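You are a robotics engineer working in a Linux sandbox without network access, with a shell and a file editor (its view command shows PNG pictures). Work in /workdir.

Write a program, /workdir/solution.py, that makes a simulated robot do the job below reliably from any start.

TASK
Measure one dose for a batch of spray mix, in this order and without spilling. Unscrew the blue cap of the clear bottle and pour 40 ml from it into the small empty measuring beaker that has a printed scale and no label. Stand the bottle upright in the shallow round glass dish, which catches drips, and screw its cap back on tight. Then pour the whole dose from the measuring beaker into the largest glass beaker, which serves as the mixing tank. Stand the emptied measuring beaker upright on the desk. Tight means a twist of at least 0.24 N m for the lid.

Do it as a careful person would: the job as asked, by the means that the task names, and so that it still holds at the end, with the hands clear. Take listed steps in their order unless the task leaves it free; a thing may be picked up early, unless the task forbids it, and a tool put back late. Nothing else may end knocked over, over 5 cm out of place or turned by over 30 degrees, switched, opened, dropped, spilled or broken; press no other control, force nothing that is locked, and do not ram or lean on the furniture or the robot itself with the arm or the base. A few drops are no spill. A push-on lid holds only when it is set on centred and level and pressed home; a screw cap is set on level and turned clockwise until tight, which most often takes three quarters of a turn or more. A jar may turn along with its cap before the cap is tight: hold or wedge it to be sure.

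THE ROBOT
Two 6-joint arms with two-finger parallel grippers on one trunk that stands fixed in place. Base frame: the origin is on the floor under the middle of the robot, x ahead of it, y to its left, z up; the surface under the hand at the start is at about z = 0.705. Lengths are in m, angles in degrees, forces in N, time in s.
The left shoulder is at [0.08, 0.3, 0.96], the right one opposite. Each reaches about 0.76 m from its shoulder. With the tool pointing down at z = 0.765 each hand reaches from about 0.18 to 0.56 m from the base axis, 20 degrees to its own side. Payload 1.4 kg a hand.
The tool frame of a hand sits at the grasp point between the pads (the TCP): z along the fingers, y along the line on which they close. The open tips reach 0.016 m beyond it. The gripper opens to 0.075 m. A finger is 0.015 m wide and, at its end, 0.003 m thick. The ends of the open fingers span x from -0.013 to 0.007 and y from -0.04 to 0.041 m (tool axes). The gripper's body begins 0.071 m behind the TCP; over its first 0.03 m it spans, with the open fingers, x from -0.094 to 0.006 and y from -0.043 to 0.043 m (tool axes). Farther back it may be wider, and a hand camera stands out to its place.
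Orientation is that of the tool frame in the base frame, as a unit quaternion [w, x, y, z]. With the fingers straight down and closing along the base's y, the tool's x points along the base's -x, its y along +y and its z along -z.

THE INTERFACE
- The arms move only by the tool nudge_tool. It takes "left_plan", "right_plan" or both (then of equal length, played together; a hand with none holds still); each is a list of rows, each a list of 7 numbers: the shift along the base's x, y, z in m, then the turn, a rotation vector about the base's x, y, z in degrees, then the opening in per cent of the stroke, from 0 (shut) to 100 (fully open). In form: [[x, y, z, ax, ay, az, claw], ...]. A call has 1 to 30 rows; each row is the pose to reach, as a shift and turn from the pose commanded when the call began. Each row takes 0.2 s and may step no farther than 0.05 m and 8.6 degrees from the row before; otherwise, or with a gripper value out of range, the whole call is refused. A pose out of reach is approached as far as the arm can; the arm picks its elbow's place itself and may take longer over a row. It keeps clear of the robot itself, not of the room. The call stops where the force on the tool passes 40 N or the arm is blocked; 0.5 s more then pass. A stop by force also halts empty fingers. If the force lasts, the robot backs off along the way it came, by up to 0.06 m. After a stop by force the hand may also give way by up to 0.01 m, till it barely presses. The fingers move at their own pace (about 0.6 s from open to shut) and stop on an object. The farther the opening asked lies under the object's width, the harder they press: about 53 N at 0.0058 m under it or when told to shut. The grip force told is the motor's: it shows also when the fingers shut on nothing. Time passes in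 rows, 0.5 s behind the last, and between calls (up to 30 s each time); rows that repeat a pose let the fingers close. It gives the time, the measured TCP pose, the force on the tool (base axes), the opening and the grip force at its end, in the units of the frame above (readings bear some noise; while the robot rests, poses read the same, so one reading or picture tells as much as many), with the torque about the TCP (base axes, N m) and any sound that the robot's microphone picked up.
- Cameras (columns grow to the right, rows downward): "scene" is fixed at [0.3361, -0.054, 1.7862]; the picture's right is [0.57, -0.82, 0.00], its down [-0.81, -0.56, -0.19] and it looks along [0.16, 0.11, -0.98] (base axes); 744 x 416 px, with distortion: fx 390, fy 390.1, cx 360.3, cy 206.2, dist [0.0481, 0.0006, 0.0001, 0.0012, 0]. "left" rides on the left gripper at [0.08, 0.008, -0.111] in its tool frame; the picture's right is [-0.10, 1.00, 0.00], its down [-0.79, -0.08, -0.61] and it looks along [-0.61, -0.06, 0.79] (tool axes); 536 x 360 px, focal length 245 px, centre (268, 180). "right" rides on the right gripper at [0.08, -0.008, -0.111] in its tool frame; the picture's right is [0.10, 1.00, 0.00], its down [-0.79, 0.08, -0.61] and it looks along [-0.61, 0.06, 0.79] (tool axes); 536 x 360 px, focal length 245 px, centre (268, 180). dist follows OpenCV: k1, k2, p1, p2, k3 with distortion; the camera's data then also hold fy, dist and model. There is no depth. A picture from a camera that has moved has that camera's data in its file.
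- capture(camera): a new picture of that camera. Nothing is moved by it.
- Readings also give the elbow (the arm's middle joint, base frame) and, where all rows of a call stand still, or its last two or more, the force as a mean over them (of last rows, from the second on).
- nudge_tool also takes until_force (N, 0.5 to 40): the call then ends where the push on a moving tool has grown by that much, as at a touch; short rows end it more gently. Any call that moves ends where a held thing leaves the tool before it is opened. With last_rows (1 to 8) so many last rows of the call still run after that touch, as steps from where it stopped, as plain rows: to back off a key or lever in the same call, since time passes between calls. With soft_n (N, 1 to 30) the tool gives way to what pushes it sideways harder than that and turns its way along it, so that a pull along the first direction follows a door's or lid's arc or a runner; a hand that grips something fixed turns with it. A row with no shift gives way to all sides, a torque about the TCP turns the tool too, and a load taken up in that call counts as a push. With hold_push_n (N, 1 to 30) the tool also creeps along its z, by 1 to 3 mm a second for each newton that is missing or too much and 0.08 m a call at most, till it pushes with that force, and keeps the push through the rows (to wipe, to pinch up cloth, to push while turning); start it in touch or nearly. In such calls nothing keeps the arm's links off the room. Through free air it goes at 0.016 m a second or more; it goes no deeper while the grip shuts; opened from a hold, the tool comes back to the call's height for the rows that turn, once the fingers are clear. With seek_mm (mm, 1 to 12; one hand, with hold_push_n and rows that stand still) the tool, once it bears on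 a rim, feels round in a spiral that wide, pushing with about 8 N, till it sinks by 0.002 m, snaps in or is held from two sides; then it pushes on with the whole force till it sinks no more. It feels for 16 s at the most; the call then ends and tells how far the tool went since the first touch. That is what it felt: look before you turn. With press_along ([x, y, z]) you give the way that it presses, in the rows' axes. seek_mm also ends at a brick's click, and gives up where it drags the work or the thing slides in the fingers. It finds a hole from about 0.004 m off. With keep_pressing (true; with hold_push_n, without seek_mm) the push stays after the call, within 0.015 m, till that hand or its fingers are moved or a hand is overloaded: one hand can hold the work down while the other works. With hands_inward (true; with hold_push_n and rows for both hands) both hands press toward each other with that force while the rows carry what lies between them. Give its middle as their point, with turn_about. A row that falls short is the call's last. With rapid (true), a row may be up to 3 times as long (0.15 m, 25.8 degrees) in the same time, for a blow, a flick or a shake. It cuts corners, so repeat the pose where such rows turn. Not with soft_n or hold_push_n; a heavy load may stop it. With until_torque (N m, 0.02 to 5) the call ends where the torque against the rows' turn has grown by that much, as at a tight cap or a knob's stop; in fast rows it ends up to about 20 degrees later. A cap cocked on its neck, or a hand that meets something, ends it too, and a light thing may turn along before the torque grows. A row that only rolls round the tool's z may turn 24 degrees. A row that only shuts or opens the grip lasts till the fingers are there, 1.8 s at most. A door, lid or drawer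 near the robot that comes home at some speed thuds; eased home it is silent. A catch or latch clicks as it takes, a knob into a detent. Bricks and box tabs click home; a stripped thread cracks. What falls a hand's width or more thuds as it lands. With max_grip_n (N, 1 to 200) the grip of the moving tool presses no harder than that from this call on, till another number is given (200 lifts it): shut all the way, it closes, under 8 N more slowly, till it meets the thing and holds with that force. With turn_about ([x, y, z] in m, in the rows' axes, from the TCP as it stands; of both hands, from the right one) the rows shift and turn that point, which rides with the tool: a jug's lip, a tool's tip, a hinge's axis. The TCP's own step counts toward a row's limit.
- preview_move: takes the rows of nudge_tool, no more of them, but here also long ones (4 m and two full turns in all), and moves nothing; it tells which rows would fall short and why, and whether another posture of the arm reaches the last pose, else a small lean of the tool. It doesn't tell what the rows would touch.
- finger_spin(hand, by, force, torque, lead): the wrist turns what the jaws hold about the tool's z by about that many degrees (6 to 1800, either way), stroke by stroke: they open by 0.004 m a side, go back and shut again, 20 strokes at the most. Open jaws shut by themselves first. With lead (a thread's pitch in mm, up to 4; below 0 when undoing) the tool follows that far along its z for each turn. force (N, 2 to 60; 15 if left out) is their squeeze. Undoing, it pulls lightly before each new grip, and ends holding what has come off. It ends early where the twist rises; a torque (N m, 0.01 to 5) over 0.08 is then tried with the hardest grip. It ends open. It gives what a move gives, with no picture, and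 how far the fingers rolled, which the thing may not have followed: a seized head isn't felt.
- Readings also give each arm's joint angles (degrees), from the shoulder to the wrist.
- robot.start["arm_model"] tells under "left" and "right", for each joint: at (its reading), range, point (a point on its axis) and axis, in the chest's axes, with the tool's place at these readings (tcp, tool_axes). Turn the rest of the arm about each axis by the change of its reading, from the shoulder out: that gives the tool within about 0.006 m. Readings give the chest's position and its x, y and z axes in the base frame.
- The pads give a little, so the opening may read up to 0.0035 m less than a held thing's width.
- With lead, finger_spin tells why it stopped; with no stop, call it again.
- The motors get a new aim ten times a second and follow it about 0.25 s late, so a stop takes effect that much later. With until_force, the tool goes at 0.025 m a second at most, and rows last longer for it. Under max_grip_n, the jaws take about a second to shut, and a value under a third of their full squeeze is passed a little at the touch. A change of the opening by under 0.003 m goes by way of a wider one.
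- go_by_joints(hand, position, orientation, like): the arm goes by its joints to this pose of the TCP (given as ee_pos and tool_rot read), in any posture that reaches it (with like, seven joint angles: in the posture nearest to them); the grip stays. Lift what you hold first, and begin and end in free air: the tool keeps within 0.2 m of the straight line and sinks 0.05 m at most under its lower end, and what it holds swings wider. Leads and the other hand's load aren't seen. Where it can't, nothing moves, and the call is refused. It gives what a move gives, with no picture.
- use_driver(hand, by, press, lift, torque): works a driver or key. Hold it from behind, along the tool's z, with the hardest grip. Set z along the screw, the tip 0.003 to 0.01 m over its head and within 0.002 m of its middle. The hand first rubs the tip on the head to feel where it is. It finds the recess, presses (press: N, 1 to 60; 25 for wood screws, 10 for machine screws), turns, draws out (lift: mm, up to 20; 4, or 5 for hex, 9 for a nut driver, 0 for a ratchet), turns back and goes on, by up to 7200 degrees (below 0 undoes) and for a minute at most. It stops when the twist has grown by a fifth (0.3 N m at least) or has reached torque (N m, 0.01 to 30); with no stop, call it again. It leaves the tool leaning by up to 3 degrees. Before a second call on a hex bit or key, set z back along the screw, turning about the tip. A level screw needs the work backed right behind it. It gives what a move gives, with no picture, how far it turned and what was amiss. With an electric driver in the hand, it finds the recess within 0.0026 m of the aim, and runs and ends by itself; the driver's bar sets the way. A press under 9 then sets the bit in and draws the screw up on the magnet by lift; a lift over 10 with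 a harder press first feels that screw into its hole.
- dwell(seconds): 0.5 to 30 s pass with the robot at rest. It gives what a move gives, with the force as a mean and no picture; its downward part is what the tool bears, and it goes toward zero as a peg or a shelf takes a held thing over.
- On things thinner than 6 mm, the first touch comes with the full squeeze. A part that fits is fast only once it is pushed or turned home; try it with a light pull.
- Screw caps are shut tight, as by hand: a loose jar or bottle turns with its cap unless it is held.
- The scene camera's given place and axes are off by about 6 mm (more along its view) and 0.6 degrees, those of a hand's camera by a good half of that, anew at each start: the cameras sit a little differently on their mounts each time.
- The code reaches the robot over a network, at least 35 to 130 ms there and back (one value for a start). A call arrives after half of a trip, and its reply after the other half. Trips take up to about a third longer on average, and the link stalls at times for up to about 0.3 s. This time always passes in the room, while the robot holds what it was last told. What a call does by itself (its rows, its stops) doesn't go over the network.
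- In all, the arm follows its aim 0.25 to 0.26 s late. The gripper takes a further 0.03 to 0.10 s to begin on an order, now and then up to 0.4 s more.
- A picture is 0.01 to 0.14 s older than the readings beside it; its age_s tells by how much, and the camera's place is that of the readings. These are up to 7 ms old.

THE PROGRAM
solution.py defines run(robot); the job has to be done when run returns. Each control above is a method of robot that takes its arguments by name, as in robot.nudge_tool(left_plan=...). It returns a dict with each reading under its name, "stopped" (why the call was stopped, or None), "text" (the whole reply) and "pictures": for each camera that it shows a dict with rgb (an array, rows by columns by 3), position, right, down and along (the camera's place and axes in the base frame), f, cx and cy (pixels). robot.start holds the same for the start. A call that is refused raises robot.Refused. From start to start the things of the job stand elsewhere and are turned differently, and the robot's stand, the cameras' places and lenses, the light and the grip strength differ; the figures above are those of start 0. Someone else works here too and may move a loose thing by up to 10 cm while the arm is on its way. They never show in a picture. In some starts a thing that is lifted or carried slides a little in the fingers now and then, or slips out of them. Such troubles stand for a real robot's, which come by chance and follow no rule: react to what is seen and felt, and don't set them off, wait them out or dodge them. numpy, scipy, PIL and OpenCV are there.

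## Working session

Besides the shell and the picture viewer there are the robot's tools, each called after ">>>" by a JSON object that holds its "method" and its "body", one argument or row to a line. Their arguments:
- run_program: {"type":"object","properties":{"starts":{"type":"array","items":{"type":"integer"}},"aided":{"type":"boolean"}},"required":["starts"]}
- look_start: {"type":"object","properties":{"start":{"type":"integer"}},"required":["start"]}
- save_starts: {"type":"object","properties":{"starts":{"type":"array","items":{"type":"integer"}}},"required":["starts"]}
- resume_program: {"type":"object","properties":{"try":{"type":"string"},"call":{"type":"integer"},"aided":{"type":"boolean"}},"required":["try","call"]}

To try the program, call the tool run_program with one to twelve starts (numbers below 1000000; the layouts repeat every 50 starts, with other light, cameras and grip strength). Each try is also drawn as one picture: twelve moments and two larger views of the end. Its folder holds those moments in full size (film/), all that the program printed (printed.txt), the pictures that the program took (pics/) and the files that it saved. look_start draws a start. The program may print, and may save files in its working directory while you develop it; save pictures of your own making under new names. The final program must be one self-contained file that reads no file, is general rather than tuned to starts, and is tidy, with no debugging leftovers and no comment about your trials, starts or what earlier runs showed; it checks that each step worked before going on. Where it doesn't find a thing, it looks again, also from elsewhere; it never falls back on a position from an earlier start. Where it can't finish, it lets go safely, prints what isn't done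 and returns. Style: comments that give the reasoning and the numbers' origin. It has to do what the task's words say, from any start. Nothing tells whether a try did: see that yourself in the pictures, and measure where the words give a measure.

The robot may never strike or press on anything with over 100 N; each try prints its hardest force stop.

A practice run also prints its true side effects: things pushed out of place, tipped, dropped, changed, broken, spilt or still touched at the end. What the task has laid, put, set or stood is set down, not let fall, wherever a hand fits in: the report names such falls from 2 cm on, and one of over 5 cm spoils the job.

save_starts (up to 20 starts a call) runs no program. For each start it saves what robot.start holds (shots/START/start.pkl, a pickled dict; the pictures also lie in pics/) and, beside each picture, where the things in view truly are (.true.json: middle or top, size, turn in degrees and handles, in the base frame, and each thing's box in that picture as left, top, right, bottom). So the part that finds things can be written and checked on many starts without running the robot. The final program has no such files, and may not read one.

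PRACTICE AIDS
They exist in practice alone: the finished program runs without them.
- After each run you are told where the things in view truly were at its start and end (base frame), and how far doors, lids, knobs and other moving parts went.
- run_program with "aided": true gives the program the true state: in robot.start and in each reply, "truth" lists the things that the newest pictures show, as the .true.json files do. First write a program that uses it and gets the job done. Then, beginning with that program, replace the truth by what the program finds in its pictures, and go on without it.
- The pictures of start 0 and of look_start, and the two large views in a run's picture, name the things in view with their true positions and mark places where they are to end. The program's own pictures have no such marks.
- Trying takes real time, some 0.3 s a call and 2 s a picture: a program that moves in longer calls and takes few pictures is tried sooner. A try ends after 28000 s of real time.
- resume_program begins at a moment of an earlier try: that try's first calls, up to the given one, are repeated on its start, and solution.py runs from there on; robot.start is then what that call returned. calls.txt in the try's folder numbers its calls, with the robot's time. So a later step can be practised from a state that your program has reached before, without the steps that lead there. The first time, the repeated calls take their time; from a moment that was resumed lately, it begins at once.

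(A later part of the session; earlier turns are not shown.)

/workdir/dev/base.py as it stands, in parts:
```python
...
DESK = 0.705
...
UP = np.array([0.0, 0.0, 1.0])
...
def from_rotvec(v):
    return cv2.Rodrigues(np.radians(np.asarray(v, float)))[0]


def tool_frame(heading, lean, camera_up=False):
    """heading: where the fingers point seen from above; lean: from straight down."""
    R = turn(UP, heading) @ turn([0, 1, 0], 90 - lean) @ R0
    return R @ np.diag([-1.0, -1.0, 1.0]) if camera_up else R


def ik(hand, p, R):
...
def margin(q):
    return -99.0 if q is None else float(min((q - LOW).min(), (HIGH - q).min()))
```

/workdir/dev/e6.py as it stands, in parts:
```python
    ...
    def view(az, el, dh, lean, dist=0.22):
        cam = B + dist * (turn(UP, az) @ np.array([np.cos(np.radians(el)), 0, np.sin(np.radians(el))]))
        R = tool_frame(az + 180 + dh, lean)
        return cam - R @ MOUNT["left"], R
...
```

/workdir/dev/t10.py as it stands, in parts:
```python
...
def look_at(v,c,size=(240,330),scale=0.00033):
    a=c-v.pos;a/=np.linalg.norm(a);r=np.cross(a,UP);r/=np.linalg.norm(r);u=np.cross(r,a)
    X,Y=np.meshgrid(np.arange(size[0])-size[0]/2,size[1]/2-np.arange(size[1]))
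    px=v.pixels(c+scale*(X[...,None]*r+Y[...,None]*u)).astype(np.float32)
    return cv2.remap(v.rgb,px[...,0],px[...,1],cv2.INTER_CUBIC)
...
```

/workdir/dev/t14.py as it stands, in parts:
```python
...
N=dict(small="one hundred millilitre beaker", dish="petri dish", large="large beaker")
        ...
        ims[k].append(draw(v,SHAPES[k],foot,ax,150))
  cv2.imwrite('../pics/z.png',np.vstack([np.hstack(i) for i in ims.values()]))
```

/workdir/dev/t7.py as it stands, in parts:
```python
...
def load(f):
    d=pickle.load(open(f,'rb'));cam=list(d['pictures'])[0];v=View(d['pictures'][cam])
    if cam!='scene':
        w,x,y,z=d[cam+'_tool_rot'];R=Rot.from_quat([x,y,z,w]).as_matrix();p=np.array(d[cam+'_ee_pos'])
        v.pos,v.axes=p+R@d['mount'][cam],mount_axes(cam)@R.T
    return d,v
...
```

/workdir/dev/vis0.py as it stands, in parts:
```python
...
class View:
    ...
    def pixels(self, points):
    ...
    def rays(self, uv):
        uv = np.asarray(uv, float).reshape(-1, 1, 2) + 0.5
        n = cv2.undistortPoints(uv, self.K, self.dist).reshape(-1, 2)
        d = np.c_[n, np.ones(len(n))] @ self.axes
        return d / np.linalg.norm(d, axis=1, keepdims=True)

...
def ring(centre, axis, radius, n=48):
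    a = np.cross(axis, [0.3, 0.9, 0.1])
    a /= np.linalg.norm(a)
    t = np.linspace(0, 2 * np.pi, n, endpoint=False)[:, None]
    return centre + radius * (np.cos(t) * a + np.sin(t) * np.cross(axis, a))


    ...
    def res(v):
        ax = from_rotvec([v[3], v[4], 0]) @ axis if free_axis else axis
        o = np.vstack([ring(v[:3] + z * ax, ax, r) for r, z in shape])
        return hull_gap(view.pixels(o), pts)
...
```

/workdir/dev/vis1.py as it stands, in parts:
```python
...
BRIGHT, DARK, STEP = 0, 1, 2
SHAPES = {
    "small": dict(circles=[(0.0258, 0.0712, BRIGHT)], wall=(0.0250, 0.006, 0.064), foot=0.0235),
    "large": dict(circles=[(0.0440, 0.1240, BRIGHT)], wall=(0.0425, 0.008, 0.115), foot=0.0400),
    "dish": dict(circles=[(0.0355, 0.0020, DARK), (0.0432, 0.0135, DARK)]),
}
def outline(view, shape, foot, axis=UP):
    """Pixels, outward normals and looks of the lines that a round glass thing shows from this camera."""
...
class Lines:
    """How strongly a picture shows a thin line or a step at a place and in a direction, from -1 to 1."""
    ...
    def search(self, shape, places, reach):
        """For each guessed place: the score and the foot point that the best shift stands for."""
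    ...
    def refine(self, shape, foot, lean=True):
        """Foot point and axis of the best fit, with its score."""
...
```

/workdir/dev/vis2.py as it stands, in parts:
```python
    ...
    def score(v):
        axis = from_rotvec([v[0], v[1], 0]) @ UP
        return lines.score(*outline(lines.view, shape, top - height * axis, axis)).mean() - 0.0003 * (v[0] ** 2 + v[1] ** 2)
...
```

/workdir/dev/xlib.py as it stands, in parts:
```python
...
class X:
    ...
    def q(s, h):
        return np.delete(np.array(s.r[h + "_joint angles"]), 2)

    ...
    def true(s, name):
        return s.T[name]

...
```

View /workdir/pics/z.png

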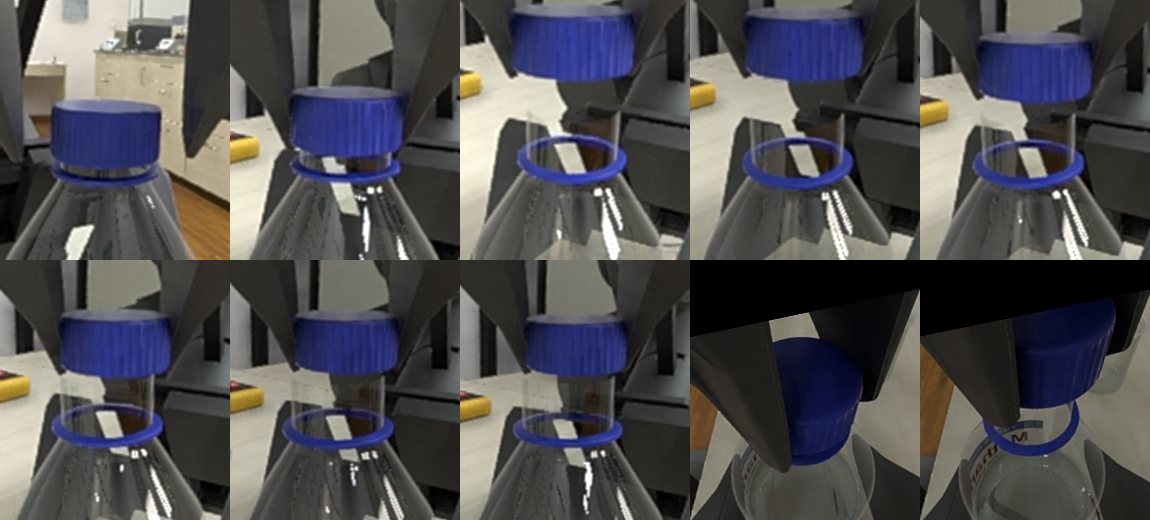

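```bash
cd /workdir/dev; cat > t21.py <<'EOF'
import json,glob,pickle
exec(open('/workdir/dev/base.py').read())
NM=dict(bottle="working methanol bottle", small="one hundred millilitre beaker", dish="petri dish", large="large beaker")
lay={}
for s in range(20):
    T={}
    for f in glob.glob(f'../shots/{s}/pics/*.true.json'):
        j=json.load(open(f));j=j if isinstance(j,list) else j.get('things',j)
        for t in j: T[t['name']]=t
    lay[s]=T
    P={k:np.array(T[n]['centre'][:2]) for k,n in NM.items() if n in T}
    print(s,' '.join('%s(%.3f,%.3f)'%(k[0],*p) for k,p in P.items()),'| dR %.2f dL %.2f bR %.2f bL %.2f'%tuple(np.linalg.norm(P[k]-b) if k in P else 0 for k in('dish','bottle') for b in([.06,-.3],[.06,.3])))
pickle.dump(lay,open('lay.pk','wb'))
for n,t in lay[0].items(): print(n,t.get('centre'),t.get('size'))
for lean in (50,58,65,72,80):
    out=[]
    for off in (40,50,60,70,80,90,100):
        rs=[r for r in np.arange(.15,.75,.005) if margin(q:=ik('right',np.array([.06+r,-.3,.775]),tool_frame(off,lean,True)))>3 and q[2]>25]
        out.append('%d:%s'%(off,'%.3f-%.3f'%(rs[0],rs[-1]) if rs else '-'))
    print(lean,' '.join(out))
EOF
python t21.py
```

```text
0 b(0.432,-0.111) s(0.450,-0.020) d(0.538,-0.164) l(0.352,0.159) | dR 0.50 dL 0.67 bR 0.42 bL 0.55
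1 b(0.365,-0.266) s(0.400,-0.070) d(0.470,-0.347) l(0.434,0.245) | dR 0.41 dL 0.77 bR 0.31 bL 0.64
2 b(0.377,-0.258) s(0.450,-0.020) d(0.518,-0.196) l(0.373,0.081) | dR 0.47 dL 0.68 bR 0.32 bL 0.64
3 b(0.353,-0.150) s(0.450,-0.020) d(0.519,-0.360) l(0.411,0.226) | dR 0.46 dL 0.80 bR 0.33 bL 0.54
4 b(0.501,-0.131) s(0.450,-0.020) d(0.523,-0.270) l(0.450,0.195) | dR 0.46 dL 0.73 bR 0.47 bL 0.62
5 b(0.532,-0.117) s(0.500,-0.020) d(0.574,-0.282) l(0.529,0.263) | dR 0.51 dL 0.78 bR 0.51 bL 0.63
6 b(0.331,-0.131) s(0.450,-0.020) d(0.491,-0.339) l(0.368,0.189) | dR 0.43 dL 0.77 bR 0.32 bL 0.51
7 b(0.380,-0.157) s(0.450,-0.020) d(0.423,-0.320) l(0.512,0.293) | dR 0.36 dL 0.72 bR 0.35 bL 0.56
8 b(0.297,-0.239) s(0.400,0.030) d(0.452,-0.323) l(0.353,0.240) | dR 0.39 dL 0.74 bR 0.24 bL 0.59
9 b(0.446,-0.286) s(0.500,-0.070) d(0.620,-0.172) l(0.414,0.041) | dR 0.57 dL 0.73 bR 0.39 bL 0.70
10 b(0.380,-0.260) s(0.450,-0.020) d(0.573,-0.115) l(0.372,0.196) | dR 0.55 dL 0.66 bR 0.32 bL 0.64
11 b(0.387,-0.255) s(0.450,-0.070) d(0.507,-0.299) l(0.429,0.184) | dR 0.45 dL 0.75 bR 0.33 bL 0.64
12 b(0.417,-0.351) s(0.500,-0.020) d(0.551,-0.127) l(0.515,0.265) | dR 0.52 dL 0.65 bR 0.36 bL 0.74
13 b(0.372,-0.325) s(0.450,-0.020) d(0.515,-0.172) l(0.435,0.221) | dR 0.47 dL 0.66 bR 0.31 bL 0.70
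14 b(0.362,-0.327) s(0.400,-0.070) d(0.382,-0.191) l(0.325,0.169) | dR 0.34 dL 0.59 bR 0.30 bL 0.70
15 b(0.485,-0.369) s(0.450,-0.070) d(0.519,-0.224) l(0.435,0.230) | dR 0.47 dL 0.70 bR 0.43 bL 0.79
16 b(0.409,-0.057) s(0.500,0.030) d(0.526,-0.236) l(0.561,0.191) | dR 0.47 dL 0.71 bR 0.43 bL 0.50
17 b(0.338,-0.065) s(0.450,0.030) d(0.507,-0.080) l(0.494,0.334) | dR 0.50 dL 0.59 bR 0.36 bL 0.46
18 b(0.410,-0.231) s(0.450,-0.070) d(0.511,-0.421) l(0.368,0.174) | dR 0.47 dL 0.85 bR 0.36 bL 0.64
19 b(0.517,-0.186) s(0.450,-0.020) d(0.538,-0.360) l(0.475,0.288) | dR 0.48 dL 0.81 bR 0.47 bL 0.67
working methanol bottle [0.432, -0.111, 0.771] [0.066, 0.066, 0.133]
one hundred millilitre beaker [0.45, -0.02, 0.741] [0.056, 0.053, 0.072]
petri dish [0.538, -0.164, 0.712] [0.088, 0.088, 0.014]
large beaker [0.352, 0.159, 0.768] [0.094, 0.09, 0.125]
preparation desk [0.7, 0.325, 0.354] [1.789, 0.8, 0.701]
lid [0.432, -0.111, 0.833] [0.034, 0.034, 0.016]
red-capped sample vial [0.62, 0.17, 0.725] [0.011, 0.012, 0.032]
white bench wipe [0.644, 0.318, 0.708] None
blank data disc [0.66, -0.25, 0.706] [0.12, 0.12, 0.002]
green-capped standard vial [0.62, 0.13, 0.725] [0.011, 0.012, 0.032]
sample vial [0.66, 0.13, 0.725] [0.011, 0.012, 0.032]
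white-capped blank vial [0.62, 0.09, 0.725] [0.011, 0.012, 0.032]
solvent beaker [0.63, 0.52, 0.741] [0.056, 0.053, 0.072]
vial rack of the day [0.64, 0.1, 0.714] [0.166, 0.066, 0.018]
50 40:0.150-0.270 50:0.150-0.375 60:0.150-0.615 70:0.150-0.570 80:0.150-0.525 90:0.150-0.480 100:0.150-0.425
58 40:0.150-0.270 50:0.150-0.360 60:0.150-0.570 70:0.150-0.570 80:0.150-0.515 90:0.150-0.455 100:0.150-0.385
65 40:0.150-0.260 50:0.150-0.340 60:0.150-0.510 70:0.150-0.565 80:0.150-0.500 90:0.150-0.420 100:0.150-0.340
72 40:0.150-0.255 50:0.150-0.320 60:0.150-0.455 70:0.150-0.565 80:0.150-0.480 90:0.150-0.360 100:0.150-0.290
80 40:0.150-0.240 50:0.150-0.295 60:0.150-0.395 70:0.150-0.565 80:0.150-0.375 90:0.150-0.275 100:0.150-0.225
```

```bash
cd /workdir/dev; ls ../runs/007_start7/*left*.pkl | tail -12 | xargs -n1 basename | tr '\n' ' '; R=../runs/007_start7; python t10.py 5 $R/p068_left_empty.pkl $R/p087_left_t90.pkl $R/p093_left_t92.pkl $R/p102_left_dw.pkl $R/p107_left_back.pkl $R/p1*v90_30.pkl $R/p1*v90_45.pkl $R/p1*v135_30.pkl $R/p1*v170_5.pkl $R/p1*v170_20.pkl
```

```text
p105_left_back.pkl p107_left_back.pkl p109_left_calm15.pkl p111_left_calm15.pkl p114_left_v90_5.pkl p116_left_v90_30.pkl p118_left_v90_45.pkl p120_left_v135_30.pkl p122_left_v135_15.pkl p124_left_v135_5.pkl p126_left_v170_5.pkl p128_left_v170_20.pkl 
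```

View /workdir/pics/z.png

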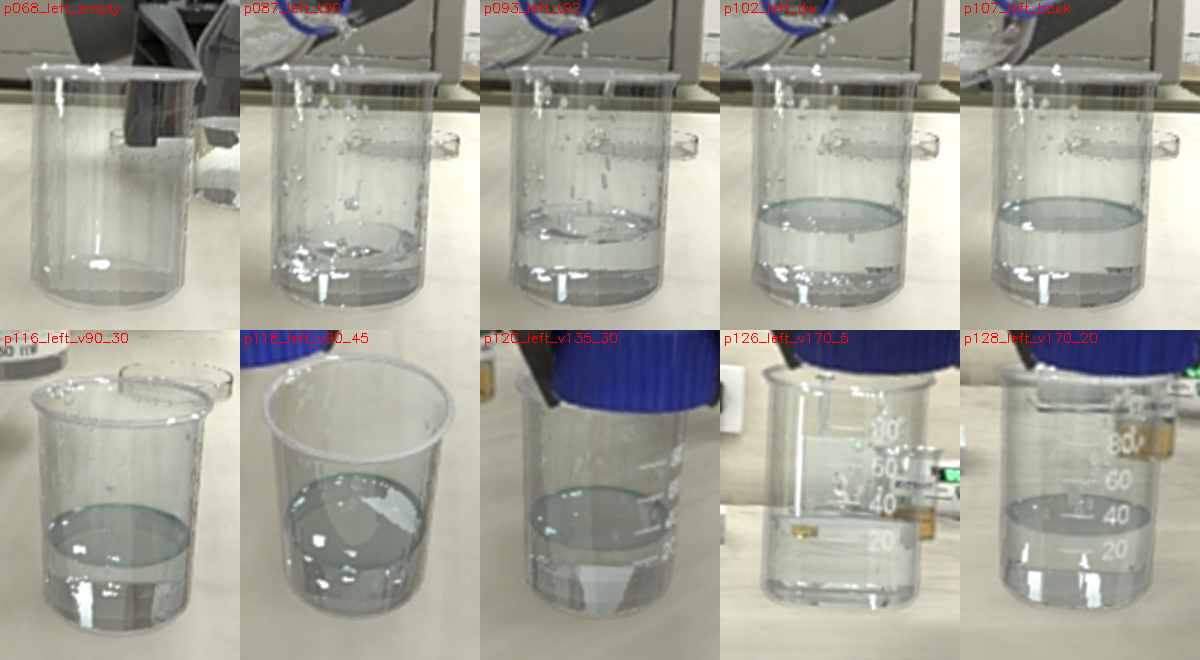

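```bash
cd /workdir/dev; cat > t22.py <<'EOF'
from t14 import *
import matplotlib; matplotlib.use('Agg')
EOF
python -c "import matplotlib" ; cat > t22.py <<'EOF'
from t14 import *
np.set_printoptions(precision=1,suppress=True,linewidth=200)
def level(L,foot,axis,r=0.0243):
    hs=np.arange(0.001,0.05,0.0002)
    sc=np.array([L.score(*outline(L.view,dict(circles=[(r,h,STEP)]),foot,axis)).mean() for h in hs])
    return hs,sc
ims=[]
for f in sorted(glob.glob('../runs/007_start7/p*left*.pkl'))[6:]:
    v,d=load(f);L=Lines(v);T=np.array([.45,-.02,DESK])
    s=L.search(SHAPES['small'],[T+[a,b,0] for a in (-.015,0,.015) for b in (-.015,0,.015)],22)[0];ft,ax,sc=L.refine(SHAPES['small'],s[1])
    out=[]
    for r in (0.0235,0.0243,0.025):
        hs,s_=level(L,ft,ax,r);k=s_.argmax();o=s_[np.abs(hs-hs[k])>0.003].max();out.append('%.1f %.2f/%.2f'%(hs[k]*1000,s_[k],o))
    print(f[-17:-4],'%.2f'%sc,(ft-T)*1000,np.degrees(ax[:2]),' | '.join(out))
    if 'v170' in f or 'v135_5' in f:
        A,H=np.meshgrid(np.radians(np.linspace(130,250,240)),np.linspace(0.075,0,600,endpoint=False))
        e1=np.cross([0,1,0],ax);e2=np.cross(ax,e1)
        P=ft+0.0254*(np.cos(A)[...,None]*e1+np.sin(A)[...,None]*e2)+H[...,None]*ax
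        px=v.pixels(P).astype(np.float32);im=cv2.remap(v.rgb,px[...,0],px[...,1],cv2.INTER_CUBIC)
        g=im[...,2];g=g-cv2.GaussianBlur(g,(1,0),0,sigmaY=12) if False else g
        im=np.clip((im-100)*2,0,255).astype(np.uint8)[...,::-1].copy()
        for h in range(0,75,5): cv2.line(im,(0,600-8*h),(15,600-8*h),(0,0,255));cv2.putText(im,str(h),(16,604-8*h),0,0.4,(0,0,255))
        ims.append(im)
cv2.imwrite('../pics/z.png',np.hstack(ims))
EOF
python t22.py
```

```text
68_left_empty 0.58 [ 4.4 -0.9 -4.8] [-0.1 -0.2] 1.0 0.38/0.21 | 1.2 0.39/0.24 | 1.4 0.37/0.25
p075_left_t85 0.50 [ 5.1 -1.6 -5.8] [-1.4 -1. ] 1.0 0.40/0.16 | 1.2 0.41/0.18 | 1.6 0.41/0.21
p078_left_t87 0.48 [ 5.1 -0.9 -5.6] [-1.4 -1.1] 1.0 0.42/0.18 | 1.0 0.40/0.18 | 1.2 0.39/0.20
p081_left_t88 0.50 [ 2.7  2.6 -6.9] [ 1.4 -3.6] 3.4 0.27/0.16 | 3.8 0.31/0.18 | 4.2 0.34/0.22
p084_left_t89 0.61 [ 4.6  1.5 -4.7] [-3.4 -3.3] 1.0 0.30/0.19 | 1.0 0.31/0.21 | 1.0 0.29/0.23
p087_left_t90 0.61 [ 4.6  1.9 -4.7] [-3.2 -3.3] 1.0 0.35/0.28 | 1.0 0.33/0.29 | 1.8 0.31/0.29
p090_left_t91 0.54 [ 3.4 -0.3 -6.5] [ 0.5 -3.8] 1.0 0.40/0.22 | 1.0 0.35/0.25 | 1.0 0.31/0.27
p093_left_t92 0.61 [ 5.5  2.8 -4.6] [-2.9 -3.5] 1.0 0.39/0.36 | 1.8 0.41/0.39 | 1.8 0.41/0.40
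/p096_left_dw 0.57 [ 4.4 -0.9 -6.9] [-0.1 -4. ] 1.0 0.48/0.34 | 1.0 0.44/0.38 | 25.0 0.38/0.37
/p099_left_dw 0.61 [ 5.1  2.  -4.6] [-3.  -3.5] 1.0 0.35/0.34 | 25.4 0.41/0.38 | 25.2 0.42/0.40
/p102_left_dw 0.54 [ 3.5  2.9 -6.4] [-0.  -3.9] 26.6 0.45/0.31 | 26.6 0.51/0.33 | 26.4 0.53/0.34
105_left_back 0.53 [ 3.2  2.8 -6.3] [ 0.3 -4. ] 27.0 0.41/0.35 | 26.8 0.47/0.33 | 26.8 0.47/0.32
107_left_back 0.61 [ 4.5  1.6 -4.8] [-3.4 -3.3] 25.0 0.46/0.29 | 25.0 0.55/0.34 | 24.8 0.55/0.37
9_left_calm15 0.55 [ 3.3 -0.4 -6.8] [ 0.4 -4. ] 26.6 0.42/0.36 | 26.4 0.48/0.35 | 26.4 0.50/0.33
1_left_calm15 0.58 [ 2.9  0.9 -6.8] [ 0.9 -4. ] 27.4 0.38/0.37 | 27.2 0.41/0.36 | 27.0 0.43/0.35
14_left_v90_5 0.41 [ 4.6  0.2 -5.6] [-0.9 -2.4] 25.0 0.54/0.45 | 25.0 0.55/0.46 | 25.0 0.54/0.47
6_left_v90_30 0.41 [ 0.9 -0.2 -5.1] [-0.2 -1.3] 26.8 0.53/0.27 | 26.8 0.64/0.33 | 27.2 0.64/0.33
8_left_v90_45 0.54 [2.1 3.1 4.5] [-1.5  0.3] 24.8 0.58/0.42 | 25.0 0.56/0.44 | 24.2 0.48/0.46
_left_v135_30 0.29 [-1.1  0.4  3.7] [-0.6  1. ] 25.8 0.51/0.27 | 26.0 0.50/0.30 | 26.0 0.47/0.29
_left_v135_15 0.36 [  1.6  -0.4 -19. ] [ 7.3 -3.4] 40.2 0.25/0.22 | 19.8 0.27/0.27 | 19.8 0.29/0.26
4_left_v135_5 0.33 [4.2 0.4 0.8] [0.3 0. ] 1.0 0.34/0.26 | 1.0 0.35/0.27 | 1.2 0.36/0.27
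6_left_v170_5 0.35 [-2.8  0.7  5.6] [ 2.5 -2.6] 1.0 0.18/0.15 | 1.0 0.19/0.18 | 1.0 0.20/0.18
_left_v170_20 0.44 [7.2 0.5 0.2] [-1.7 -2.3] 28.4 0.56/0.27 | 28.2 0.63/0.31 | 28.2 0.63/0.34Traceback (most recent call last):
  File "<string>", line 1, in <module>
    import matplotlib
ModuleNotFoundError: No module named 'matplotlib'
```

View /workdir/pics/z.png

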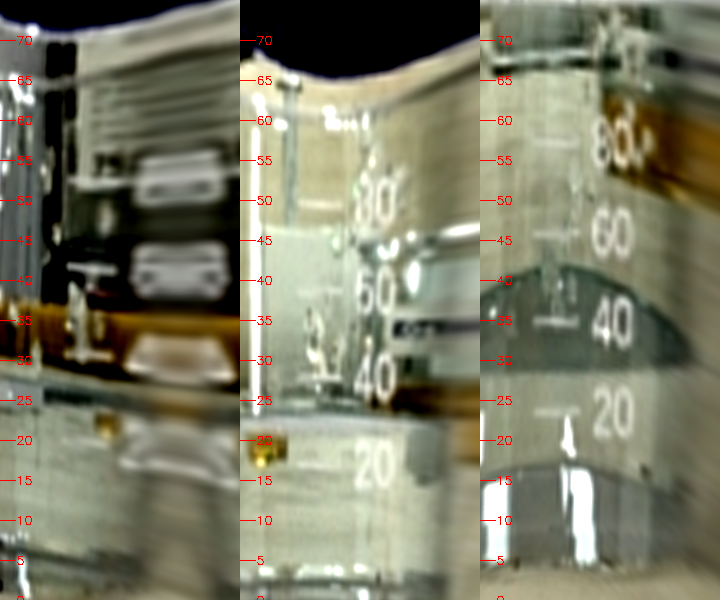

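```bash
cd /workdir/dev; cat > t23.py <<'EOF'
from t14 import *
ims=[]
for t in ('p116','p118','p128','p107'):
    v,d=load(glob.glob('../runs/007_start7/%s*.pkl'%t)[0]);L=Lines(v);T=np.array([.45,-.02,DESK])
    s=L.search(SHAPES['small'],[T+[a,b,0] for a in (-.015,0,.015) for b in (-.015,0,.015)],22)[0];ft,ax,sc=L.refine(SHAPES['small'],s[1])
    c=ft+[0,0,.036];S=(340,460);sc=0.0002
    im=np.clip((look_at(v,c,S,sc)-60)*1.5,0,255).astype(np.uint8)[...,::-1].copy()
    a=c-v.pos;D=np.linalg.norm(a);a/=D;r=np.cross(a,UP);r/=np.linalg.norm(r);u=np.cross(r,a)
    px,_,_=outline(v,SHAPES['small'],ft,ax);ry=v.rays(px);P=v.pos+ry*D/(ry@a)[:,None]-c
    for p in P[::2]: cv2.circle(im,(int(round(S[0]/2+p@r/sc)),int(round(S[1]/2-p@u/sc))),1,(0,0,255),-1)
    ims.append(im);print(t,D,v.pixels(c))
cv2.imwrite('../pics/z.png',np.hstack(ims))
EOF
python t23.py
```

```text
p116 0.21555474065483587 [159.5 118.3]
p118 0.20884975165113906 [228.4  98.8]
p128 0.22487289400081678 [276.  104.7]
p107 0.21711678810961224 [146.7 117.3]
```

View /workdir/pics/z.png

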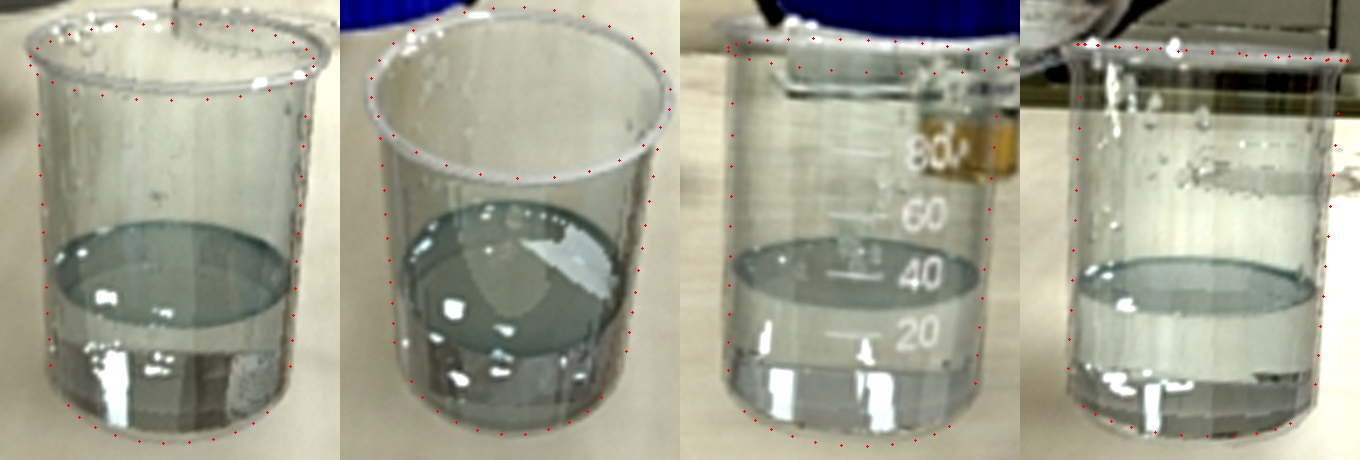

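```bash
cd /workdir/dev; cat > t24.py <<'EOF'
from t14 import *
ims=[];ims2=[]
fs=sorted(glob.glob('../runs/009_start*/p011*.pkl'))+[glob.glob('../runs/007_start7/%s*.pkl'%t)[0] for t in ('p116','p118')]
for f in fs:
    v,d=load(f);T=np.r_[d['T'][N['small']]['centre'][:2],DESK]
    c=T+[0,0,.04];S=(200,250);sc=0.0004
    im=look_at(v,c,S,sc);ims.append(np.clip((im-40)*1.3,0,255).astype(np.uint8)[...,::-1])
    lg=np.log(im+12);ch=lg[...,2]-0.5*(lg[...,0]+lg[...,1]);ch-=np.median(ch)
    ims2.append(np.repeat(np.clip(100+ch*900,0,255).astype(np.uint8)[...,None],3,2))
    print(f[12:20],'D %.2f el %.0f'%(np.linalg.norm(c-v.pos),np.degrees(np.arcsin((v.pos-c)[2]/np.linalg.norm(c-v.pos)))),end='; ')
cv2.imwrite('../pics/z.png',np.vstack([np.hstack(ims[:6]),np.hstack(ims2[:6]),np.hstack(ims[6:]),np.hstack(ims2[6:])]))
EOF
python t24.py
```

```text
start52/ D 0.21 el 24; start55/ D 0.21 el 24; start58/ D 0.21 el 24; start59/ D 0.21 el 24; start62/ D 0.21 el 24; start64/ D 0.21 el 24; start65/ D 0.21 el 24; start67/ D 0.21 el 23; start68/ D 0.22 el 24; start69/ D 0.21 el 24; start7/p D 0.21 el 24; start7/p D 0.21 el 41; /workdir/dev/t24.py:8: RuntimeWarning: invalid value encountered in log
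  lg=np.log(im+12);ch=lg[...,2]-0.5*(lg[...,0]+lg[...,1]);ch-=np.median(ch)
/workdir/dev/t24.py:9: RuntimeWarning: invalid value encountered in cast
  ims2.append(np.repeat(np.clip(100+ch*900,0,255).astype(np.uint8)[...,None],3,2))
```

View /workdir/pics/z.png

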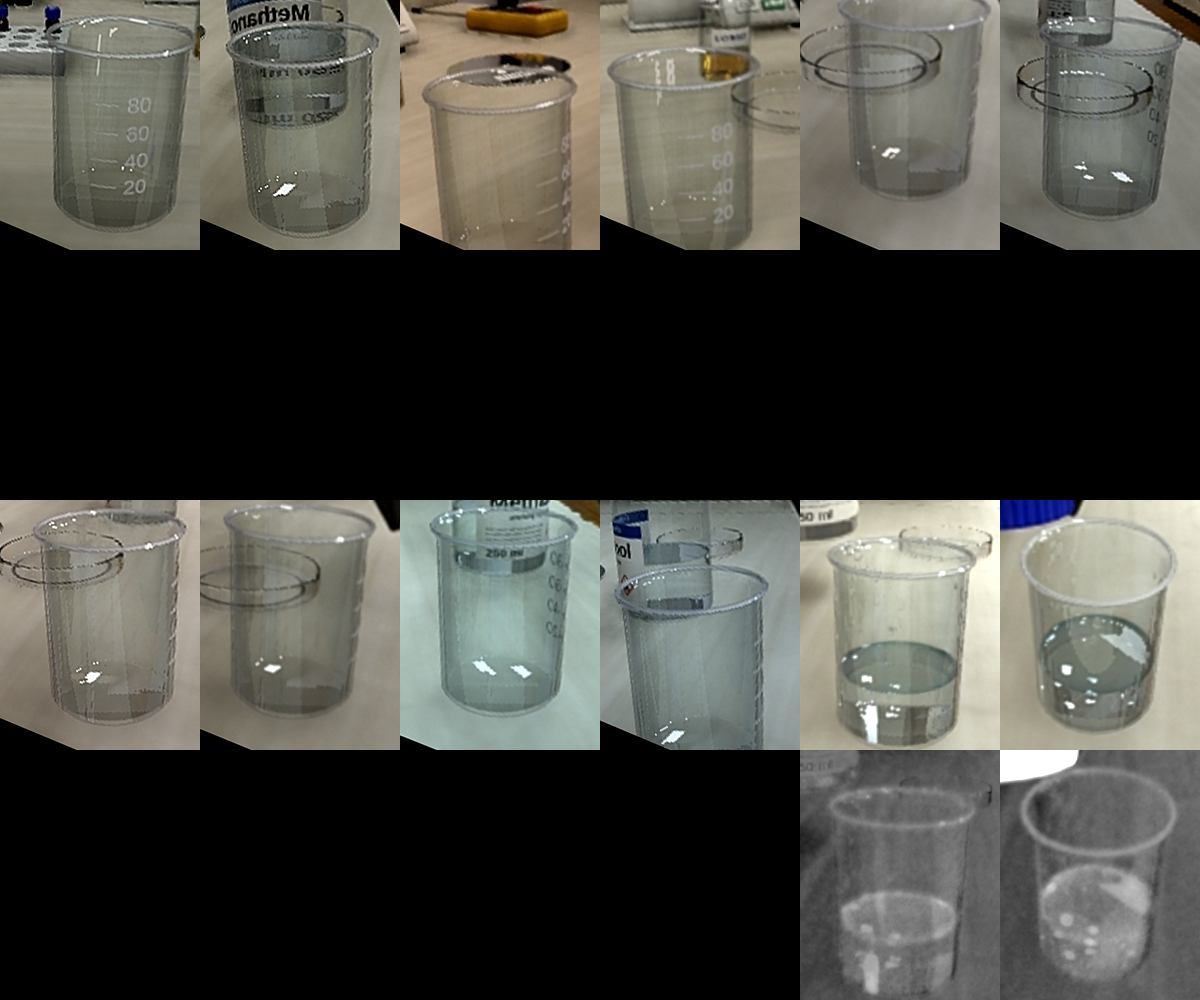

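```bash
cd /workdir/dev; cat > vis4.py <<'EOF'

class Lines(Lines):
    W = 0.0
    SIG = 1.1
    K = 0.008

    def __init__(self, view):
        self.view = view
        log = np.log(view.rgb + 12)
        d = lambda im, i, j: cv2.Sobel(im, cv2.CV_32F, i, j, ksize=1 if i + j == 2 and i != j else 3)
        bend = lambda im: [d(im, 2, 0), d(im, 1, 1) / 4, d(im, 0, 2)]
        red, blue = (cv2.GaussianBlur(log[..., k], (0, 0), 0.9) for k in (0, 2))
        tint = cv2.GaussianBlur(log[..., 2] * (1 + self.W) - 0.5 * (log[..., 0] + log[..., 1]), (0, 0), self.SIG)
        self.field = np.stack([d(red, 1, 0) / 8, d(red, 0, 1) / 8, *bend(blue / 0.06), *bend(-tint / self.K)], -1)
        self.maps = {}

    @staticmethod
    def response(f, nx, ny, look):
        gx, gy = f[..., 0], f[..., 1]
        xx, xy, yy = (np.where(look == DARK, f[..., 2 + k], f[..., 5 + k]) for k in range(3))
        across, along = xx * nx * nx + 2 * xy * nx * ny + yy * ny * ny, xx * ny * ny - 2 * xy * nx * ny + yy * nx * nx
        line = across / (1 + np.abs(across) + np.abs(along) * np.where(look == DARK, 4, 2))
        step = (gx * nx + gy * ny) / 0.02
        step = step / (1 + np.abs(step) + np.abs(gx * ny - gy * nx) / 0.01)
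        return np.where(look == STEP, step, line)

    def score(self, px, normal, looks):
        f = np.stack([map_coordinates(self.field[..., k], [px[:, 1], px[:, 0]], order=1) for k in range(8)], -1)
        return self.response(f, normal[:, 0], normal[:, 1], looks)
EOF
cat > t25.py <<'EOF'
from t14 import *
exec(open('vis4.py').read())
np.set_printoptions(precision=1,suppress=True,linewidth=200)
def level(L,foot,axis,r=0.0245):
    hs=np.arange(0.004,0.05,0.0002)
    sc=np.array([L.score(*outline(L.view,dict(circles=[(r,h,STEP)]),foot,axis)).mean() for h in hs])
    return hs,sc
for W,SIG,K in ((0,1.1,.008),(.1,1.1,.008),(.25,1.0,.012)):
  Lines.W,Lines.SIG,Lines.K=W,SIG,K;print(W,SIG,K)
  o=[]
  for t in ('p107','p114','p116','p118','p120','p128'):
    v,d=load(glob.glob('../runs/007_start7/%s*.pkl'%t)[0]);L=Lines(v);T=np.array([.45,-.02,DESK])
    s=L.search(SHAPES['small'],[T+[a,b,0] for a in (-.015,0,.015) for b in (-.015,0,.015)],22)[0];ft,ax,sc=L.refine(SHAPES['small'],s[1])
    hs,s_=level(L,ft,ax);k=s_.argmax();o.append('%s %.2f h %.1f'%(t,sc,hs[k]*1000))
  print(' | '.join(o));res={}
  for dd in sorted(glob.glob('../runs/009_start*')):
    for k in ('small','large'):
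        v,d=load(glob.glob(dd+f'/p*_{k}.pkl')[0]);T=np.r_[d['T'][N[k]]['centre'][:2],DESK];L=Lines(v)
        r=L.search(SHAPES[k],[T+[a,b,0] for a in np.arange(-.06,.061,.02) for b in np.arange(-.06,.061,.02)],22);ft,ax,sc=L.refine(SHAPES[k],r[0][1])
        other=[s for s,p in r if np.linalg.norm(v.pixels(p)-v.pixels(r[0][1]))>20]
        res.setdefault(k,[]).append('%.0f/%.0f/%.0f'%(100*sc,100*r[0][0],100*other[0] if other else 0))
    v,d=load(dd+'/p002_scene_aside.pkl');L=Lines(v)
    for k in ('small','large'):
        T=np.r_[d['T'][N[k]]['centre'][:2],DESK];B=np.array(d['T']['lid']['centre'])
        r=L.search(SHAPES[k],[np.array([a,b,DESK]) for a in np.arange(.26,.62,.04) for b in np.arange(-.4,.45,.04)],8)
        good=[(s,p) for s,p in r if np.linalg.norm((p-T)[:2])<.03];bad=[(s,p) for s,p in r if np.linalg.norm((p-T)[:2])>=.04 and np.linalg.norm((p-B)[:2])>.05 and p[0]<.6]
        res.setdefault('sc '+k,[]).append('%.0f/%.0f'%(100*good[0][0],100*bad[0][0]))
  for k in res: print('  ',k,' '.join(res[k]))
EOF
python t25.py
```

```text
0 1.1 0.008
p107 0.54 h 25.0 | p114 0.40 h 25.0 | p116 0.53 h 26.0 | p118 0.57 h 26.6 | p120 0.37 h 25.4 | p128 0.50 h 26.4
   small 59/47/21 44/37/25 27/24/20 57/31/22 52/30/14 52/33/17 52/49/19 52/32/16 57/41/19 31/29/19
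   large 66/54/15 66/35/11 61/42/10 63/38/15 59/35/11 61/28/10 63/55/10 57/37/12 62/52/12 60/55/11
   sc small 52/31 44/27 37/39 41/27 50/29 51/30 47/28 44/27 46/29 46/24
   sc large 49/25 39/25 51/27 47/31 49/39 43/25 50/25 34/25 48/37 46/30
0.1 1.1 0.008
p107 0.59 h 25.0 | p114 0.42 h 24.8 | p116 0.48 h 25.0 | p118 0.58 h 26.6 | p120 0.37 h 25.4 | p128 0.50 h 26.4
   small 60/46/21 44/39/27 27/24/20 58/31/22 41/33/15 51/33/18 53/48/18 48/30/17 56/43/22 34/28/19
   large 68/56/15 68/34/11 64/43/10 66/38/14 61/35/10 65/27/11 66/58/10 60/38/12 66/56/12 64/57/11
   sc small 53/30 41/26 34/41 37/29 46/28 54/31 49/29 44/28 46/30 44/35
   sc large 53/26 40/25 55/27 51/30 45/37 46/26 53/26 39/27 54/37 48/31
0.25 1.0 0.012
p107 0.60 h 24.8 | p114 0.43 h 24.8 | p116 0.42 h 25.6 | p118 0.55 h 26.6 | p120 0.36 h 25.4 | p128 0.49 h 25.8
   small 59/41/21 44/38/27 25/22/18 39/31/23 43/33/17 47/33/18 54/44/19 37/30/17 51/41/22 32/27/18
   large 68/55/15 68/34/12 63/41/10 66/38/14 61/35/10 37/28/10 66/57/11 61/36/11 67/56/12 64/56/11
   sc small 51/31 36/30 30/43 31/31 41/29 54/31 48/33 40/32 42/30 40/39
   sc large 53/27 38/26 56/27 51/30 44/34 44/26 54/26 41/26 55/37 47/31
```

```bash
cd /workdir/dev; cat > t26.py <<'EOF'
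from t14 import *
exec(open('vis4.py').read())
np.set_printoptions(precision=2,suppress=True,linewidth=200)
def snap(image,px,normal,reach,edge):
    s=np.arange(-reach,reach+.01,0.25)
    g=px[:,None]+s[:,None]*normal[:,None]
    w=0.75 if edge else 2.5
    at=lambda o: map_coordinates(image,[g[...,1]+o*normal[:,1:],g[...,0]+o*normal[:,:1]],order=3,prefilter=False)
    r=at(w)-at(-w) if edge else at(0)-0.5*(at(w)+at(-w))
    k=np.clip(r.argmax(1),1,len(s)-2);i=np.arange(len(px));a,b,c=r[i,k-1],r[i,k],r[i,k+1]
    ok=(b>=a)&(b>=c)&(b>0)
    off=s[k]+0.25*np.clip(0.5*(a-c)/np.minimum(a-2*b+c,-1e-9),-1,1)
    return px+off[:,None]*normal,b*ok
def circ(v,c,ax,r,n=72):
    px=v.pixels(ring(c,ax,r,n));t=np.roll(px,-1,0)-np.roll(px,1,0);nn=np.c_[t[:,1],-t[:,0]]/np.linalg.norm(t,axis=1,keepdims=True)
    return px,nn*np.sign(((px-px.mean(0))*nn).sum())
def joint(v,top,ax,dep,RR,RI,free=False):
    lg=np.log(v.rgb+12);tint=cv2.GaussianBlur(lg[...,2]-.5*(lg[...,0]+lg[...,1]),(0,0),0.7);red=lg[...,0]
    x=np.r_[top,0,0,dep,RI]
    def cs(x):
        a=from_rotvec([x[3],x[4],0])@UP
        return circ(v,x[:3],a,RR),circ(v,x[:3]-x[5]*a,a,x[6] if free else RI)
    x[3:5]=np.degrees([-ax[1],ax[0]])
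    for reach in (2.5,2,1.5,1.5):
        (p1,n1),(p2,n2)=cs(x);t1,w1=snap(tint,p1,n1,reach,False);t2,w2=snap(red,p2,n2,reach,True)
        w1=np.clip(w1/np.percentile(w1,70),0,1);w2=np.clip(w2/np.percentile(w2,70),0,1)
        def res(y):
            (p1,_),(p2,_)=cs(y);return np.r_[((p1-t1)*n1).sum(1)*w1,((p2-t2)*n2).sum(1)*w2,y[3:5]*0.1,(y[6]-RI)*10]
        f=least_squares(res,x,loss='cauchy',f_scale=.4,x_scale=[.001]*3+[1,1,.001,.001]);x=f.x
    return x,np.median(np.abs(f.fun[:72])),np.median(np.abs(f.fun[72:144]))
def level(L,foot,axis,r=0.0245):
    hs=np.arange(0.008,0.05,0.0002)
    sc=np.array([L.score(*outline(L.view,dict(circles=[(r,h,STEP)]),foot,axis)).mean() for h in hs])
    return hs[sc.argmax()]
if __name__=='__main__':
  ims=[]
  for t in ('p102','p107','p109','p114','p116','p118','p120','p128'):
    v,d=load(glob.glob('../runs/007_start7/%s*.pkl'%t)[0]);L=Lines(v);T=np.array([.45,-.02,DESK])
    s=L.search(SHAPES['small'],[T+[a,b,0] for a in (-.015,0,.015) for b in (-.015,0,.015)],22)[0];ft,ax,sc=L.refine(SHAPES['small'],s[1])
    h=level(L,ft,ax);top=ft+0.0712*ax
    x,e1,e2=joint(v,top,ax,0.0712-h,0.026,0.0243,True);y,_,_=joint(v,top,ax,0.0712-h,0.026,0.0235)
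    print(t,'top',(x[:3]-T)*1000,'tilt',x[3:5],'depth %.2f ri %.2f'%(x[5]*1000,x[6]*1000),'res %.2f %.2f'%(e1,e2),'| fixed ri: depth %.2f'%(y[5]*1000),y[3:5])
    if t in('p120','p128','p116'):
        ax=from_rotvec([x[3],x[4],0])@UP
        A,H=np.meshgrid(np.radians(np.linspace(150,200,100)),np.linspace(-0.01,-0.07,600,endpoint=False))
        e1=np.cross([0,1,0],ax);e2=np.cross(ax,e1)
        P=x[:3]+0.025*(np.cos(A)[...,None]*e1+np.sin(A)[...,None]*e2)+H[...,None]*ax
        px=v.pixels(P).astype(np.float32);im=cv2.remap(v.rgb,px[...,0],px[...,1],cv2.INTER_CUBIC)[...,2]
        for c0 in (20,40,60):
            g=im[:,c0:c0+20].mean(1);g=g-cv2.GaussianBlur(g[:,None],(0,0),12)[:,0]
            print('    marks',c0,[('%.1f'%(10+(k0+g[k0:k0+60].argmax())/10),int(g[k0:k0+60].max())) for k0 in (60,170,280,390)])
EOF
python t26.py
```

```text
p102 top [   34.48 -1447.34   -20.57] tilt [ 1.58 -1.69] depth 363.35 ri 190.41 res 0.13 0.09 | fixed ri: depth 42.98 [ 3.08 -2.46]
p107 top [   30.41 -1288.76   -12.32] tilt [ 1.45 -1.7 ] depth 325.80 ri 171.88 res 0.18 0.11 | fixed ri: depth 43.18 [ 3.09 -2.73]
p109 top [  12.57 -512.53   35.24] tilt [ 1.81 -1.81] depth 157.45 ri 82.98 res 0.28 0.19 | fixed ri: depth 44.51 [ 2.09 -2.06]
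p114 top [ 2.37 14.72 63.8 ] tilt [ 1.33 -1.32] depth 42.68 ri 22.61 res 0.19 0.14 | fixed ri: depth 44.28 [ 1.43 -1.17]
p116 top [-0.79  3.94 69.87] tilt [ 1.18 -1.45] depth 45.07 ri 23.69 res 0.09 0.09 | fixed ri: depth 45.02 [ 1.13 -1.36]
    marks 20 [('18.1', 4), ('29.2', 5), ('39.4', 7), ('50.7', 3)]
    marks 40 [('16.0', 5), ('30.9', 3), ('41.4', 4), ('53.2', 2)]
    marks 60 [('20.4', 2), ('32.9', 4), ('43.7', 5), ('54.9', 2)]
p118 top [ 0.46  4.29 75.32] tilt [ 0.83 -1.23] depth 44.64 ri 23.46 res 0.06 0.07 | fixed ri: depth 44.70 [ 0.81 -1.24]
p120 top [-3.93  1.33 75.01] tilt [ 1.34 -2.  ] depth 44.68 ri 23.47 res 0.00 0.09 | fixed ri: depth 44.72 [ 1.34 -1.96]
    marks 20 [('17.2', 21), ('27.8', 24), ('38.2', 21), ('49.0', 16)]
    marks 40 [('17.2', 16), ('27.9', 23), ('38.3', 23), ('49.0', 14)]
    marks 60 [('19.2', 7), ('29.8', 5), ('39.0', 10), ('51.0', 7)]
p128 top [33.2  -5.72 74.82] tilt [2.08 3.17] depth 52.43 ri 28.27 res 0.08 0.15 | fixed ri: depth 43.74 [1.76 3.18]
    marks 20 [('16.0', 4), ('28.7', 1), ('41.2', 2), ('49.1', 25)]
    marks 40 [('16.0', 7), ('28.8', 2), ('43.9', 6), ('49.4', 25)]
    marks 60 [('16.0', 3), ('30.7', 3), ('41.2', 10), ('49.5', 7)]
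```

```bash
cd /workdir/dev; cat > t27.py <<'EOF'
from t14 import *
ims=[];ims2=[]
for t in ('p068','p075','p078','p081','p084','p087'):
    v,d=load(glob.glob('../runs/007_start7/%s*.pkl'%t)[0]);T=np.array([.455,-.02,DESK-.005])
    im=look_at(v,T+[0,0,.017],(220,200),0.0003);ims.append(np.clip((im-70)*1.5,0,255).astype(np.uint8)[...,::-1])
for t in ('p021','p068','p109','p111','p116','p114'):
    v,d=load(glob.glob('../runs/007_start7/%s*.pkl'%t)[0]);T=np.array(d['T']['working methanol bottle']['centre']);print(t,T)
    im=look_at(v,T,(220,330),0.0005);ims2.append(np.clip((im-20)*1.3,0,255).astype(np.uint8)[...,::-1])
cv2.imwrite('../pics/z.png',np.vstack([np.hstack(ims),np.hstack(ims2)]))
EOF
python t27.py
```

```text
p021 [ 0.4 -0.2  0.8]
p068 [ 0.4 -0.2  0.8]
p109 [ 0.5 -0.1  0.8]
p111 [ 0.5 -0.2  0.8]
p116 [ 0.5 -0.2  0.8]
p114 [ 0.5 -0.2  0.8]
```

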